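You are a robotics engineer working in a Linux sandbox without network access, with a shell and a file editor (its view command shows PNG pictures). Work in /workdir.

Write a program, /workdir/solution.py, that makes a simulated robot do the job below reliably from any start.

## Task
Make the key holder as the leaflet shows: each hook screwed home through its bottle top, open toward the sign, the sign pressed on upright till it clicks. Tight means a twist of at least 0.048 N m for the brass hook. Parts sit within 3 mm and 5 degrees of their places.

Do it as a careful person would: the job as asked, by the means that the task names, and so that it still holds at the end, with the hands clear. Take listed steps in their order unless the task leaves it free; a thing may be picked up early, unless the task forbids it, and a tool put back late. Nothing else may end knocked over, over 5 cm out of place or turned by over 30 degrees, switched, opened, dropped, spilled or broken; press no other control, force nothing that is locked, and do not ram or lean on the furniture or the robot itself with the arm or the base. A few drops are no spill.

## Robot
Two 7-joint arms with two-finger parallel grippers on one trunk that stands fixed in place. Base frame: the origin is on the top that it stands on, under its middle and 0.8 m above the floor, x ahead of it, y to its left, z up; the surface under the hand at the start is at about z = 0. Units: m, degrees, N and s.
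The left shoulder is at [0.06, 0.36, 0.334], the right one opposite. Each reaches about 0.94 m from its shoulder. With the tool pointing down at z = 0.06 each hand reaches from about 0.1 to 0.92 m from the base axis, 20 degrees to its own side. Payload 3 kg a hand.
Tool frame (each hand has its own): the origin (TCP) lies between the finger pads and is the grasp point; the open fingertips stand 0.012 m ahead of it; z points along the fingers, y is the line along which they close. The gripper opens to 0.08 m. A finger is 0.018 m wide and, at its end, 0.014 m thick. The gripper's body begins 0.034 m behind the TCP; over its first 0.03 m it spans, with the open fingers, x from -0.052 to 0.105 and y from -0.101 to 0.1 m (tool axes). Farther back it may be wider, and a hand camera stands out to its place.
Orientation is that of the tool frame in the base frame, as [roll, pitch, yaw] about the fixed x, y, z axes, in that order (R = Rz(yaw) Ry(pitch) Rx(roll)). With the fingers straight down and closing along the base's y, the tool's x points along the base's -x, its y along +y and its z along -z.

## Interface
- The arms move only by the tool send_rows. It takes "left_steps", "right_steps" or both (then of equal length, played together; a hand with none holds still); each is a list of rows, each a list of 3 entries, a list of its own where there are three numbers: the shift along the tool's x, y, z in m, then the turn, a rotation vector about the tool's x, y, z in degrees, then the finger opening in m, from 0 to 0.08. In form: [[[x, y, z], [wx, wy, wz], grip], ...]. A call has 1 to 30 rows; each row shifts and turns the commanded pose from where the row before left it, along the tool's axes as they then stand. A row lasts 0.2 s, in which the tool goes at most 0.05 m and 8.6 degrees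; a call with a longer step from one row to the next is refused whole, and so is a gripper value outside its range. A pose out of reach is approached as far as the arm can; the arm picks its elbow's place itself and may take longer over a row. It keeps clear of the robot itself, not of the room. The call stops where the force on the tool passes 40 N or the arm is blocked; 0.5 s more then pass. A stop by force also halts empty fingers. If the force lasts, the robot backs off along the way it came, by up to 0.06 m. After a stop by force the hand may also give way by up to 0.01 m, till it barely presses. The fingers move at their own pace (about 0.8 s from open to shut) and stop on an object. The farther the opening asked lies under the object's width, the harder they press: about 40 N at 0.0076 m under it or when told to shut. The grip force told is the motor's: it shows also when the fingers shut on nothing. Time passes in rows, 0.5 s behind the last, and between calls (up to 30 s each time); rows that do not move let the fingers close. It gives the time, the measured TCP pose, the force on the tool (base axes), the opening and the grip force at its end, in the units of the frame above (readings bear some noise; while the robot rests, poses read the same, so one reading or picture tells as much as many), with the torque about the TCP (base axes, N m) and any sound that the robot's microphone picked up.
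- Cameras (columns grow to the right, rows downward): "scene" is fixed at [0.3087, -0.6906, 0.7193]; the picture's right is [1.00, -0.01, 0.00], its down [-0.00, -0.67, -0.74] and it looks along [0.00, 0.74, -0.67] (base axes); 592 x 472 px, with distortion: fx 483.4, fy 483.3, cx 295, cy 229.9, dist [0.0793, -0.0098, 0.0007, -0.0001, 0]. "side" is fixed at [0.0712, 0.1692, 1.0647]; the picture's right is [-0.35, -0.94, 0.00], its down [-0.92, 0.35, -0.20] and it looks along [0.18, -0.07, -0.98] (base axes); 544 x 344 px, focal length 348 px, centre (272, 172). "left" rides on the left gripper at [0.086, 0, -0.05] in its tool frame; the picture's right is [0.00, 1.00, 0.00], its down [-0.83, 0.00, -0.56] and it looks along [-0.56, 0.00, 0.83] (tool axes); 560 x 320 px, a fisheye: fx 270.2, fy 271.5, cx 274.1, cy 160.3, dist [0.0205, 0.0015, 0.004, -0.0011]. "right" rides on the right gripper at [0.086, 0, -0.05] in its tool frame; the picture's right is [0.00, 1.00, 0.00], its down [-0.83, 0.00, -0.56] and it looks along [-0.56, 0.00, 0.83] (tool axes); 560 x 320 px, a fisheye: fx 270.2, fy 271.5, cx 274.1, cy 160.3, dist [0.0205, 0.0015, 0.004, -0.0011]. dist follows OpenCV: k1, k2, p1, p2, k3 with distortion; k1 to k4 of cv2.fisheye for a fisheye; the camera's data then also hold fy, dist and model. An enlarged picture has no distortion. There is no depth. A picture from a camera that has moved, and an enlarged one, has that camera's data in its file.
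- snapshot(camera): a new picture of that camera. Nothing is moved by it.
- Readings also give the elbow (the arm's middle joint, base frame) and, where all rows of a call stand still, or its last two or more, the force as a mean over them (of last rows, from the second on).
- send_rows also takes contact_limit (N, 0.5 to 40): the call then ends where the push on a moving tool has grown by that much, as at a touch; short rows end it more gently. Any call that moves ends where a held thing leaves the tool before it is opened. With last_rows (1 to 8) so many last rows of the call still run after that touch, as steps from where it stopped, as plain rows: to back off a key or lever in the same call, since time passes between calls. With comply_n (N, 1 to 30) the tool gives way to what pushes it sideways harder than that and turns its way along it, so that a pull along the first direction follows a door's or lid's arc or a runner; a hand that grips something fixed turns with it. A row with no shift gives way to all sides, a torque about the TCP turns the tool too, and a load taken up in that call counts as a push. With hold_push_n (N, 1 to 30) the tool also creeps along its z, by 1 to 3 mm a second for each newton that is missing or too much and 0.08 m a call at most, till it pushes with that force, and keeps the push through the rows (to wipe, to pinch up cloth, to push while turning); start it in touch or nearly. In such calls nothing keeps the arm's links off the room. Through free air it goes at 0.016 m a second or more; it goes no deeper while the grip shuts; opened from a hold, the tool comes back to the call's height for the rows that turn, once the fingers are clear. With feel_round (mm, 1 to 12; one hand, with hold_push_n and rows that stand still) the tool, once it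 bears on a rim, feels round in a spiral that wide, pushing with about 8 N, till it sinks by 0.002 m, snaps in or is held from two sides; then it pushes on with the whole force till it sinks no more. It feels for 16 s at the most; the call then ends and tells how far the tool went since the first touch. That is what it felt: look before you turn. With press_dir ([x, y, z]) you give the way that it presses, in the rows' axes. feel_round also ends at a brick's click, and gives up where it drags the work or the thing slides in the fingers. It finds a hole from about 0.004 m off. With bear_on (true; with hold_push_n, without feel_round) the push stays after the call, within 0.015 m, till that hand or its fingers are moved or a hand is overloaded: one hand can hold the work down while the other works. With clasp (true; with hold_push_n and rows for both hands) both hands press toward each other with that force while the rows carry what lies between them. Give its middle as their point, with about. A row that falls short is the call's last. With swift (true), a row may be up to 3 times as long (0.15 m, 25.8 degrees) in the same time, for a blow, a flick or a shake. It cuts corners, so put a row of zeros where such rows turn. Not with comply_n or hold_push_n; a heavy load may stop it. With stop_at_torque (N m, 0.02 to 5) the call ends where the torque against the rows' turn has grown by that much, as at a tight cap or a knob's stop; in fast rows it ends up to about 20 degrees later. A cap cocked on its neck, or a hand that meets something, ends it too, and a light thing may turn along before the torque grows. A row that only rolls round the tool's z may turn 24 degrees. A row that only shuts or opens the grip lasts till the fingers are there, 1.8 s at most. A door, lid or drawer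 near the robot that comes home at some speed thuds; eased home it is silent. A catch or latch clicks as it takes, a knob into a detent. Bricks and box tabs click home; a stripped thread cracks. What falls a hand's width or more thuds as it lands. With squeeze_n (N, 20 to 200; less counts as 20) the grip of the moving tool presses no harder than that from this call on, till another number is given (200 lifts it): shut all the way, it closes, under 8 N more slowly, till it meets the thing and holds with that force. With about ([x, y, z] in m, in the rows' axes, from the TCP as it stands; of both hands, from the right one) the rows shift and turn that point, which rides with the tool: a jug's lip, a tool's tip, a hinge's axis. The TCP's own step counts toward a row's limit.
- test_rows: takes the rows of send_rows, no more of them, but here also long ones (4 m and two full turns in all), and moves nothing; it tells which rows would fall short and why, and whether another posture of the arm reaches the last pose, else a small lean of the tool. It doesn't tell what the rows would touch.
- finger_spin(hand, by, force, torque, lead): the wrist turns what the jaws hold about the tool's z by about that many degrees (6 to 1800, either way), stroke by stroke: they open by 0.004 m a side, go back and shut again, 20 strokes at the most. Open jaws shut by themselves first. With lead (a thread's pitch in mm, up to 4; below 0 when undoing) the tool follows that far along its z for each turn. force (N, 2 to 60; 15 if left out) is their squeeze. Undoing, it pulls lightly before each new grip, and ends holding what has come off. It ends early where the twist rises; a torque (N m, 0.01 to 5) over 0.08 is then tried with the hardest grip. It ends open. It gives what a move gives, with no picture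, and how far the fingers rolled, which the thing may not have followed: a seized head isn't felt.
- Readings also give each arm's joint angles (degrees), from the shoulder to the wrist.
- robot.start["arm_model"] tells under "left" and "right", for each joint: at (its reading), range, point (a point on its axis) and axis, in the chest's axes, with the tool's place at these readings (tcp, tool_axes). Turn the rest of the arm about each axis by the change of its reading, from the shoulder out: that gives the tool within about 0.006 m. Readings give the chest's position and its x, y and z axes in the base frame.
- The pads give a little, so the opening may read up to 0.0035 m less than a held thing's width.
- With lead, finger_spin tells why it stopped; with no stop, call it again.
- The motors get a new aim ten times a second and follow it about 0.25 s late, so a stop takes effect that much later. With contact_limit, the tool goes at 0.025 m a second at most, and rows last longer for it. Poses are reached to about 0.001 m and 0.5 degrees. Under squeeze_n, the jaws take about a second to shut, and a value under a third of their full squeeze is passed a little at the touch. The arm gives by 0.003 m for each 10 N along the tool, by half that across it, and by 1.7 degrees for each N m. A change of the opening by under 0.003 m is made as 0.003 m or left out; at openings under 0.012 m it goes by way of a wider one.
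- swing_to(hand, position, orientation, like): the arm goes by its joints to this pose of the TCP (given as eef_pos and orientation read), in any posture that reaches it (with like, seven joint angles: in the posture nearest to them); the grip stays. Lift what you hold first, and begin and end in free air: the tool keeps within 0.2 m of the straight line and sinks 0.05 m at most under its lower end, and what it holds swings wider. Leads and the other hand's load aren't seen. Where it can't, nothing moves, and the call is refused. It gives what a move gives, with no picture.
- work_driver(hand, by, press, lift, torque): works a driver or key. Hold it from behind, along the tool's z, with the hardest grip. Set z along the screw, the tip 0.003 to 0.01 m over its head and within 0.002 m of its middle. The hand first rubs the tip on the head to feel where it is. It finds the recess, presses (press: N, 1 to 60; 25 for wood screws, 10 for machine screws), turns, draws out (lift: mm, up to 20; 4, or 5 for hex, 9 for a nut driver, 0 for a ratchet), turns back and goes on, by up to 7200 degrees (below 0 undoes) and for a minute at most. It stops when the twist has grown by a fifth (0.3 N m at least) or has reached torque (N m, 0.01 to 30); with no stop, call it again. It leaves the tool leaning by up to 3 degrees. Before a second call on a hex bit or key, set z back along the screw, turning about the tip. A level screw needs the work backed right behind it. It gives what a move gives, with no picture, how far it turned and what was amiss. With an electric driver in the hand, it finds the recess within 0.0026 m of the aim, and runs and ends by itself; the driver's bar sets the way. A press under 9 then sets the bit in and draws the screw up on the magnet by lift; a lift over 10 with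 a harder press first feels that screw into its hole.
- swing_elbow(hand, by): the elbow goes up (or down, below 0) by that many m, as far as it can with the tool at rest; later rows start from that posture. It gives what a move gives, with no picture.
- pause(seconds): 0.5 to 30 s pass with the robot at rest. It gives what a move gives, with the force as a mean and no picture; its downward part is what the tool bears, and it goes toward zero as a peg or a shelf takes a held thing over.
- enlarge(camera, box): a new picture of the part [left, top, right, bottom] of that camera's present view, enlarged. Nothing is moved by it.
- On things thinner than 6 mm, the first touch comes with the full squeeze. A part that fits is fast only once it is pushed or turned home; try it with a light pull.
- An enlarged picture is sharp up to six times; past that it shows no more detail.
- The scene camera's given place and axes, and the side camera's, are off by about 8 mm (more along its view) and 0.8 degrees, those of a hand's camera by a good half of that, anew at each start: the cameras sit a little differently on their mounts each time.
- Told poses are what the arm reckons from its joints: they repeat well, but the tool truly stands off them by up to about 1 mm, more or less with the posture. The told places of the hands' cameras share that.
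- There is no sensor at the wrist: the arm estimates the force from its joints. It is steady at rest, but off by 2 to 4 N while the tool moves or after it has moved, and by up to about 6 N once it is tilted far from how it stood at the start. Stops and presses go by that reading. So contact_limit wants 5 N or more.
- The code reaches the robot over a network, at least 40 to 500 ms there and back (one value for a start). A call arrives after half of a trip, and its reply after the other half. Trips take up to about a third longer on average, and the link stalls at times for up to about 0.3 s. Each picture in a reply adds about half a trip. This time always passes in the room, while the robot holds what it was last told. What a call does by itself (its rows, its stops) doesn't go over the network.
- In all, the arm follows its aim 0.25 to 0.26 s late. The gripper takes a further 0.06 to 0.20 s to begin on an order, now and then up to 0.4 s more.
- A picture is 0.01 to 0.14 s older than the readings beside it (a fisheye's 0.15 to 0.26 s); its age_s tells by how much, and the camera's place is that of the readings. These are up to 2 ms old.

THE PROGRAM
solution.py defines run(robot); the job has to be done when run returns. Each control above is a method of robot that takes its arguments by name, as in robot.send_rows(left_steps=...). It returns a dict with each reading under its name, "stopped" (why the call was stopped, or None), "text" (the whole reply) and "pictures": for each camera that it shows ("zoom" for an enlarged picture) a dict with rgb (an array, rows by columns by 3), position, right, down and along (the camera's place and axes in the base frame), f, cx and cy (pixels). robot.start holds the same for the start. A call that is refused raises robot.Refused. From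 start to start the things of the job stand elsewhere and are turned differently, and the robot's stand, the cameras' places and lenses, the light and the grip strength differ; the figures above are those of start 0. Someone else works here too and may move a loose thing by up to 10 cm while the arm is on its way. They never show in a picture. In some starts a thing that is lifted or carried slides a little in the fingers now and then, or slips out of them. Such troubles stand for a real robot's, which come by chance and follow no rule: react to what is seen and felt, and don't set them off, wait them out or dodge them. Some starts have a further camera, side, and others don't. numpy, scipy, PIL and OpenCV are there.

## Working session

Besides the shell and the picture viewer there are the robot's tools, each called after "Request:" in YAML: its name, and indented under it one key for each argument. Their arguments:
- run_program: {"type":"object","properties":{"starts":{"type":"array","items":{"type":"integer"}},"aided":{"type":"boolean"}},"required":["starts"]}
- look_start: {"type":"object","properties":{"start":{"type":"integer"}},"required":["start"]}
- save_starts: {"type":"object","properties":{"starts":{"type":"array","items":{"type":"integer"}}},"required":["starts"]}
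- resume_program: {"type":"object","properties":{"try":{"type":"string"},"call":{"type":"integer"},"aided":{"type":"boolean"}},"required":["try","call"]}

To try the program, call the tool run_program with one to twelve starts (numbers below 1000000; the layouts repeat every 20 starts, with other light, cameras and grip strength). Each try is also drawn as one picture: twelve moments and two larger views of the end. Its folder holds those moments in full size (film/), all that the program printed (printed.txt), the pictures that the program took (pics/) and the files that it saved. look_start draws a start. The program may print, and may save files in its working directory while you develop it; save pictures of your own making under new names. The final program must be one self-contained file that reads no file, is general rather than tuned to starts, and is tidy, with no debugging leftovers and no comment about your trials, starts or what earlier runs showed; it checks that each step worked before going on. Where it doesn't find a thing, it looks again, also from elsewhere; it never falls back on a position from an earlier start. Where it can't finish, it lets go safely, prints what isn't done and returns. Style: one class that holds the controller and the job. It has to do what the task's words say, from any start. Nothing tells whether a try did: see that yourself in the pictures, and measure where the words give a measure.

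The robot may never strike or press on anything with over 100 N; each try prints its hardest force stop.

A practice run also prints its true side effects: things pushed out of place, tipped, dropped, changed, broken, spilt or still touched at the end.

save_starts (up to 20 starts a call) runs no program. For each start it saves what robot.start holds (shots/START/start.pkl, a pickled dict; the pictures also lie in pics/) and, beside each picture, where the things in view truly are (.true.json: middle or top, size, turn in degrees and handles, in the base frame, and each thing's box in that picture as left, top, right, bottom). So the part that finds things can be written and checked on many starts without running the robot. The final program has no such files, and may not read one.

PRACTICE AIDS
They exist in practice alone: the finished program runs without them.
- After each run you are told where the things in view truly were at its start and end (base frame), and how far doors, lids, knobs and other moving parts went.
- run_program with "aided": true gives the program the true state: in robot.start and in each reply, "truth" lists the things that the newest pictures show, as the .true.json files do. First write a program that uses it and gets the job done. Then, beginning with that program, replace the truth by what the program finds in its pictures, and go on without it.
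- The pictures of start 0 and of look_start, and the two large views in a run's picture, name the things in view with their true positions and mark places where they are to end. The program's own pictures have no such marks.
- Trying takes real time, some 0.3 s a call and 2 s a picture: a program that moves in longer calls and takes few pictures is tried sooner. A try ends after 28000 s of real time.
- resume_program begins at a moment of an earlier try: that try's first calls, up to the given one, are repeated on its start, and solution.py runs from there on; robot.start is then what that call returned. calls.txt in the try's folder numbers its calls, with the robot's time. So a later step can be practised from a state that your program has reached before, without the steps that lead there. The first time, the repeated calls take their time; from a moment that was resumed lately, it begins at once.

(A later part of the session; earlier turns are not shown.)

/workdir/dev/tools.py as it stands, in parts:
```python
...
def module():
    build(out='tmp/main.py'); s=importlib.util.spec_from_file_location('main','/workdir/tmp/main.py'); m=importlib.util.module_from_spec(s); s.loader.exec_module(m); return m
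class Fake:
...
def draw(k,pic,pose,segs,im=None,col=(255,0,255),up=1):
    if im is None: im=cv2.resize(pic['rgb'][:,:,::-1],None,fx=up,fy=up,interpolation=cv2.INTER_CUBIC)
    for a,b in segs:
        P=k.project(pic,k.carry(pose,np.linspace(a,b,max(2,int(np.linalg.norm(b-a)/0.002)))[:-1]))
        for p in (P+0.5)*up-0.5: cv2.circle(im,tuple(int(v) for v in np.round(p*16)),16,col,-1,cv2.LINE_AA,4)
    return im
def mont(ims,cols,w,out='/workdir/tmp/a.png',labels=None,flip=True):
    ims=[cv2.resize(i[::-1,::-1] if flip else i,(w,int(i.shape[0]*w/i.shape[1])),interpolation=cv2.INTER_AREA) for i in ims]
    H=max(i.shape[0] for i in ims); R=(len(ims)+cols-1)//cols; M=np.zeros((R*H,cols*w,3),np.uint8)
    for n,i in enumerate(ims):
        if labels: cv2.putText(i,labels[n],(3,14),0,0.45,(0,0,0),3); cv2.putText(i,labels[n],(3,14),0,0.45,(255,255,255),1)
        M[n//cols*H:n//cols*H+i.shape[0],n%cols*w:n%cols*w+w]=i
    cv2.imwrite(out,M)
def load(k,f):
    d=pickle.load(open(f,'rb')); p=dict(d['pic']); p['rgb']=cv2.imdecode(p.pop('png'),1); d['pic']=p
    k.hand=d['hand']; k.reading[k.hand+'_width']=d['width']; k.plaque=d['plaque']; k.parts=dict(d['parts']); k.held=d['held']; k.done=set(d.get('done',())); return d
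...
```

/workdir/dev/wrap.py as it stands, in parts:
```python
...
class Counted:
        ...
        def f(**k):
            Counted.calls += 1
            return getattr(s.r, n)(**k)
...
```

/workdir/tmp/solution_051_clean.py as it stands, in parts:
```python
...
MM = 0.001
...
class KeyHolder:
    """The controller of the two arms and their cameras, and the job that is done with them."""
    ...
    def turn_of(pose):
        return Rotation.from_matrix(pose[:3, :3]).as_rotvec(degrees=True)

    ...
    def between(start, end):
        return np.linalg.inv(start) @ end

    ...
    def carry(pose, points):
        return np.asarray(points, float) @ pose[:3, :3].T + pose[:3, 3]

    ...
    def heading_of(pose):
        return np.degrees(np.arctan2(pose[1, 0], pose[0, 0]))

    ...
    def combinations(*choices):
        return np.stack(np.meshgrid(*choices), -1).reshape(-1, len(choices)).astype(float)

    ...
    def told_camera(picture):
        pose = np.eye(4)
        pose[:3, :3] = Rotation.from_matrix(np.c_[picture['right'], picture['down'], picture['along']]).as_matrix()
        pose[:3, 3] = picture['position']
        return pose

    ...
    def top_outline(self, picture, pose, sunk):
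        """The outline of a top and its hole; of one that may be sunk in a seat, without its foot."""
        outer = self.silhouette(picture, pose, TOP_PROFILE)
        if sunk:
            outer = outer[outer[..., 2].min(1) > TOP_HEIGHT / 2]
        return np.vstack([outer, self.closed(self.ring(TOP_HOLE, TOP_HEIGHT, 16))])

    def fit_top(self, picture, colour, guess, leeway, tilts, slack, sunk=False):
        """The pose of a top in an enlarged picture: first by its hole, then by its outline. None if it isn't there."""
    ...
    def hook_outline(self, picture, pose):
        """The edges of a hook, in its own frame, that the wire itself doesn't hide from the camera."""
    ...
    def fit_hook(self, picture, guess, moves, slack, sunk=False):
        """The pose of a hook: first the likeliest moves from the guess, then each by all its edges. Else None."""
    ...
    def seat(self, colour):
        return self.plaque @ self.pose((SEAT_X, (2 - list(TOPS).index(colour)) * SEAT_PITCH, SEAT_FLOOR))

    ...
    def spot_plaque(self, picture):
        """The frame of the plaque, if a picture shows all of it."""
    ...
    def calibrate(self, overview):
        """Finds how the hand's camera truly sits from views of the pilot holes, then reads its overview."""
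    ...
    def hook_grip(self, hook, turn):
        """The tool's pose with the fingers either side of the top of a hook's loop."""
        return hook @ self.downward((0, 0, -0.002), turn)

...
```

View /workdir/tmp/b.png

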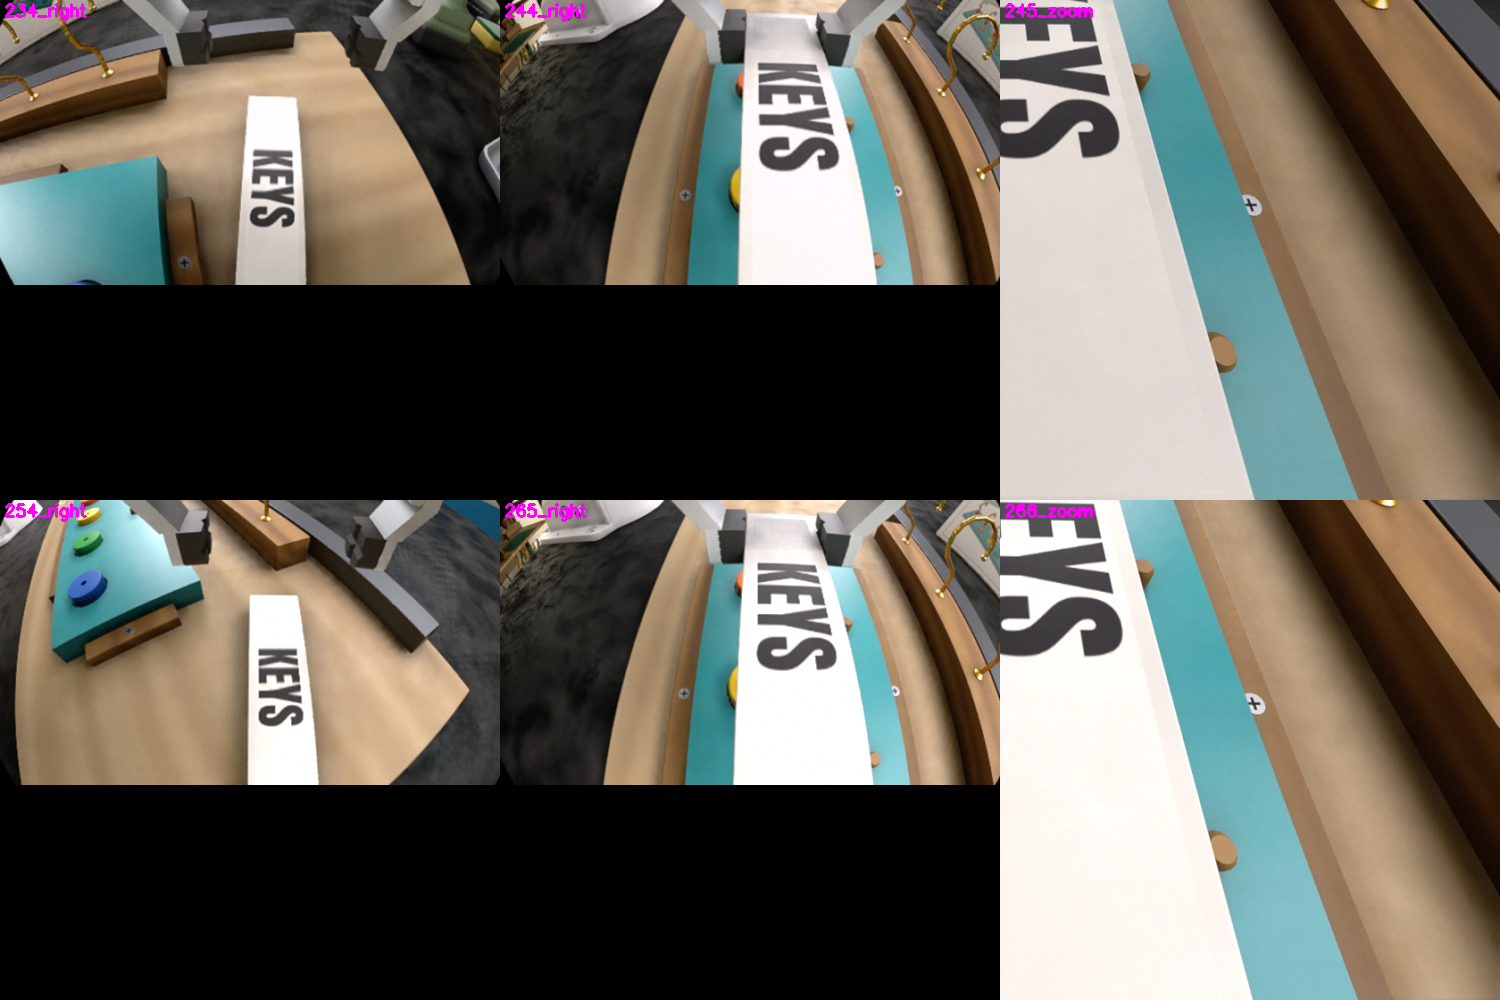

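View /workdir/tmp/a.png

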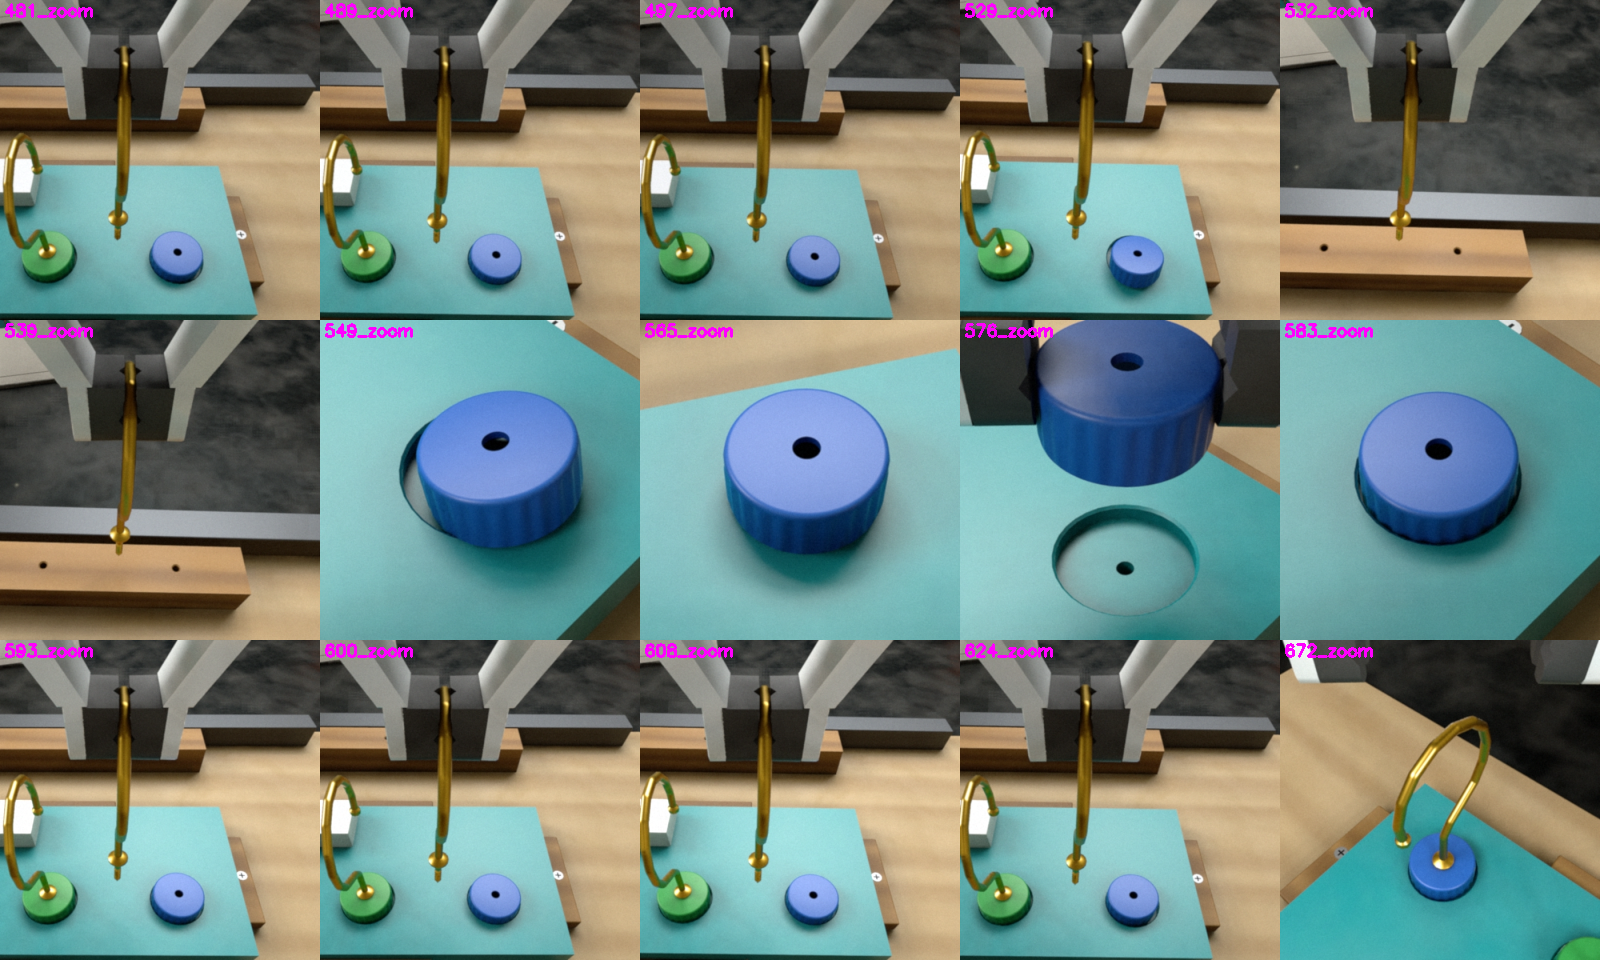

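```bash
cd /workdir && awk '$1>=415 && $1<=570' runs/051_start154/calls.txt | awk '{d=$2-p; p=$2; printf "%s:%.1f%s ", $1, d, ($4=="enlarge"?"Z\n":$4=="test_rows"?"T":$4=="snapshot"?"P":"")}'; echo; for r in 039 047 051; do for d in runs/${r}_start*; do python3 - $d <<'EOF'
import sys
L=[l.split() for l in open(sys.argv[1]+'/calls.txt')]
# hook phase: enlarges after the last snapshot
last=max(i for i,l in enumerate(L) if l[3]=='snapshot')
Z=[int(l[0]) for l in L[last:] if l[3]=='enlarge']
g=[];c=0
for a,b in zip(Z,Z[1:]):
    if b-a>25: g.append(c+1); c=0
    else: c+=1
print(sys.argv[1][5:],g,end=' | ')
EOF
done; echo; done
```

```text
415:855.0Z
 416:5.2 417:0.1T 418:5.3 419:0.1Z
 420:2.9 421:1.0 422:1.6 423:1.0 424:2.5 425:2.0 426:0.1Z
 427:2.1 428:1.2 429:1.0 430:3.3 431:1.5 432:2.0 433:1.5 434:0.1Z
 435:2.3 436:1.2 437:1.0 438:3.3 439:1.3 440:2.0 441:1.6 442:0.1Z
 443:2.0 444:1.2 445:3.3 446:1.4 447:2.0 448:1.7 449:0.1Z
 450:2.3 451:1.2 452:1.0 453:2.2 454:1.3 455:1.6 456:1.6 457:0.1Z
 458:2.2 459:1.2 460:1.0 461:3.6 462:1.3 463:2.0 464:1.6 465:0.1Z
 466:2.2 467:1.2 468:0.9 469:3.5 470:1.5 471:2.0 472:1.6 473:0.0Z
 474:1.3T 475:2.4 476:0.1Z
 477:1.9 478:1.2 479:3.5 480:2.4 481:2.0 482:0.1Z
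 483:2.3 484:1.1 485:1.0 486:3.7 487:1.2 488:1.4 489:1.6T 490:2.2 491:0.1P 492:0.3Z
 493:2.5T 494:1.3 495:1.4 496:1.0 497:1.9 498:1.2 499:1.0 500:5.0T 501:2.2 502:2.6 503:1.6 504:1.4 505:2.1T 506:1.2 507:0.0P 508:0.3Z
 509:2.1T 510:1.3 511:1.4 512:1.0 513:2.0 514:1.1 515:1.0 516:0.3T 517:2.2 518:0.1Z
 519:1.6 520:2.3 521:0.8 522:1.0 523:1.4 524:0.1P 525:0.3Z
 526:0.2T 527:2.1 528:0.0Z
 529:3.1 530:1.0 531:1.5 532:1.0 533:2.4 534:2.0 535:0.1Z
 536:2.0 537:1.1 538:3.3 539:1.3 540:2.0 541:1.6 542:0.1Z
 543:2.2 544:1.2 545:1.0 546:3.2 547:1.4 548:2.0 549:1.6 550:0.1Z
 551:2.0 552:1.2 553:3.4 554:1.3 555:2.0 556:1.5 557:0.1Z
 558:2.0 559:1.1 560:1.0 561:2.1 562:1.4 563:1.6 564:1.6 565:0.0Z
 566:2.3 567:1.1 568:1.0 569:4.0 570:5.2 
039_start102 [2, 3, 3, 3, 3] | 039_start103 [2, 3, 3, 3, 3] | 039_start105 [5, 3, 5, 3, 3] | 039_start108 [2, 3, 3, 3, 3] | 039_start110 [2, 3, 3, 3, 3] | 039_start111 [2, 3, 4, 3, 3] | 039_start112 [3, 3, 3, 3, 3] | 039_start113 [4, 3, 3, 3, 9] | 039_start115 [2, 3, 3, 3, 3] | 039_start116 [2, 3, 3, 3, 3] | 039_start118 [2, 3, 3, 3, 3] | 039_start119 [] | 
047_start122 [2, 3, 3, 3, 5] | 047_start124 [4, 3, 3, 4, 3] | 047_start125 [3, 3, 3, 3, 3] | 047_start127 [2, 3, 4, 3, 3] | 047_start128 [2, 3, 3, 3, 3] | 047_start130 [2, 3, 3, 3, 3] | 047_start131 [2, 4, 3, 3, 3] | 047_start132 [2, 3, 3, 3, 3] | 047_start133 [2, 3, 3, 3, 3] | 047_start136 [2, 3, 3, 3, 3] | 047_start137 [3, 3, 3, 3, 4] | 047_start139 [2, 3, 3, 3, 3] | 
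051_start140 [2, 3, 3, 3, 3] | 051_start141 [3, 3, 3, 3, 3] | 051_start143 [2, 3, 3, 3, 3] | 051_start146 [2, 3, 3, 3, 3] | 051_start148 [2, 3, 3, 3, 3] | 051_start149 [2, 3, 3, 3, 4] | 051_start151 [2, 3, 3, 3, 3] | 051_start154 [7] | 051_start155 [2, 3, 3, 3, 3] | 051_start156 [2, 3, 3, 3, 5] | 051_start158 [] | 051_start159 [2, 3, 3, 3, 3] | 
```

```bash
cd /workdir && cat > tmp/t20.py <<'EOF'
import sys; sys.path.insert(0,'/workdir/dev')
import tools,json,cv2,glob,numpy as np
m=tools.module(); np.set_printoptions(suppress=True,precision=2,linewidth=200); MM=1e-3
def pic(k,f,hand):
    p=json.load(open(f[:-4]+'.json')); p['rgb']=cv2.imread(f)[:,:,::-1].copy()
    for key in('position','right','down','along'): p[key]=np.array(p[key])
    t=k.told_camera(p); p['eye']=t@k.mount_error[hand]; p['tool']=t@np.linalg.inv(k.mount[hand]); return p
def setup(run):
    k=m.KeyHolder(tools.Fake()); F=sorted(glob.glob(run+'/pics/*.png')); F=[f for f in F if '/000_' not in f]
    k.travel=lambda *a,**kw:None
    for n,hand in enumerate(('left','right')):
        k.hand=hand; S=F[5*n:5*n+5]; ov=pic(k,S[0],hand); it=iter(S[1:]); k.photo=lambda: pic(k,next(it),hand)
        if n==0: k.plaque=k.spot_plaque(ov)
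        k.calibrate(ov); e=k.mount_error[hand]; print(hand,e[:3,3]/MM,k.turn_of(e),k.plaque[:3,3]/MM,k.heading_of(k.plaque))
    return k
if __name__=='__main__':
    run=sys.argv[1]; k=setup(run); k.hand='right'; k.reading['right_width']=0.0033; colour=sys.argv[2]
    in_hand=np.linalg.inv(k.hook_grip(np.eye(4),180)); ims=[]
    for n in sys.argv[3:]:
        p=pic(k,f'{run}/pics/{n}_zoom.png','right')
        moves=k.combinations(0,0,range(-9,4,3),np.arange(-5,5.1,0.5),np.arange(-18,18.1,0.6),0)
        hook=k.fit_hook(p,p['tool']@in_hand,moves,(2,0.7,2,2,6,1.5))
        top=k.fit_top(p,colour,k.seat(colour),0.007,0,(3,3,0.3,1,1,0.01),sunk=True)
        ih=k.between(p['tool'],hook)
        print(n,'tool',p['tool'][:3,3]/MM,'in hand',ih[:3,3]/MM,k.turn_of(k.between(in_hand,ih)),'tip',k.carry(ih,m.HOOK_TIP)/MM,'top',None if top is None else top[:3,3]/MM,'seat',k.seat(colour)[:3,3]/MM)
        im=tools.draw(k,p,hook,k.hook_outline(p,hook),up=2)
        if top is not None: im=tools.draw(k,p,top,k.top_outline(p,top,True),im=im,up=2)
        ims.append(im)
    tools.mont(ims,len(ims),800)
EOF
python3 tmp/t20.py runs/051_start154 blue 481 489 497 505 513 521 593 600 608 616 624; python3 tmp/t20.py runs/051_start154 green 414;  python3 tmp/t20.py runs/051_start154 blue 481 593 >/dev/null
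```

```text
left [2.81 0.16 4.73] [ 0.03  0.13 -0.06] [295.07   9.43  -0.51] -0.07290535243584538
right [ 2.21 -3.44 -1.28] [ 0.38  0.01 -0.54] [294.87  10.03  -0.56] 0.20951502163223257
481 tool [ 272.7  -106.21  141.13] in hand [ 2.33 -0.68 -1.  ] [0.17 0.8  0.68] tip [ 3.69 -0.41 95.79] top [ 267.37 -142.6    22.62] seat [ 273.42 -140.05   22.44]
489 tool [ 270.8  -106.72  142.97] in hand [ 2.19 -0.61 -1.26] [0.41 1.24 0.86] tip [ 4.28  0.08 95.51] top [ 266.16 -142.84   22.61] seat [ 273.42 -140.05   22.44]
497 tool [ 269.74 -107.5   143.48] in hand [ 2.17 -0.56 -1.29] [0.8  0.46 0.97] tip [ 2.96  0.79 95.5 ] top [ 266.18 -142.79   22.61] seat [ 273.42 -140.05   22.44]
505 tool [ 269.03 -106.95  143.38] in hand [ 2.38 -0.47 -1.28] [ 0.6  -0.09  1.13] tip [ 2.23  0.54 95.52] top [ 266.3  -142.67   22.59] seat [ 273.42 -140.05   22.44]
513 tool [ 269.01 -107.26  143.72] in hand [ 2.36 -0.42 -1.29] [ 1.79 -0.03  1.13] tip [ 2.34  2.59 95.46] top [ 266.2  -142.69   22.63] seat [ 273.42 -140.05   22.44]
521 tool [ 268.59 -107.81  144.86] in hand [ 1.78 -0.52 -1.36] [ 1.06 -0.54  1.1 ] tip [ 0.89  1.27 95.42] top [ 266.15 -142.59   22.61] seat [ 273.42 -140.05   22.44]
593 tool [ 273.01 -106.38  141.51] in hand [ 2.29 -0.69 -1.15] [0.26 1.09 0.71] tip [ 4.14 -0.27 95.63] top [ 267.07 -143.07   22.63] seat [ 273.42 -140.05   22.44]
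600 tool [ 271.84 -107.34  142.7 ] in hand [ 2.31 -0.66 -1.21] [0.31 1.14 0.77] tip [ 4.24 -0.16 95.57] top None seat [ 273.42 -140.05   22.44]
608 tool [ 269.06 -107.52  142.91] in hand [ 2.41 -0.62 -1.29] [0.17 0.37 0.84] tip [ 3.04 -0.34 95.51] top [ 266.04 -142.69   22.61] seat [ 273.42 -140.05   22.44]
616 tool [ 268.55 -107.24  143.14] in hand [ 2.15 -0.63 -1.44] [0.31 0.65 0.85] tip [ 3.26 -0.11 95.35] top [ 267.75 -143.03   22.63] seat [ 273.42 -140.05   22.44]
624 tool [ 270.79 -107.84  143.4 ] in hand [ 2.03 -0.54 -1.53] [1.21 1.11 1.03] tip [ 3.93  1.49 95.23] top [ 267.55 -142.54   22.61] seat [ 273.42 -140.05   22.44]
left [2.81 0.16 4.73] [ 0.03  0.13 -0.06] [295.07   9.43  -0.51] -0.07290535243584538
right [ 2.21 -3.44 -1.28] [ 0.38  0.01 -0.54] [294.87  10.03  -0.56] 0.20951502163223257
414 tool [274.   -31.9  143.88] in hand [-0.26  0.29 -1.99] [ 0.11 -0.71 -0.04] tip [-1.46  0.48 94.8 ] top [271.34 -66.47  22.44] seat [273.15 -65.05  22.44]
```

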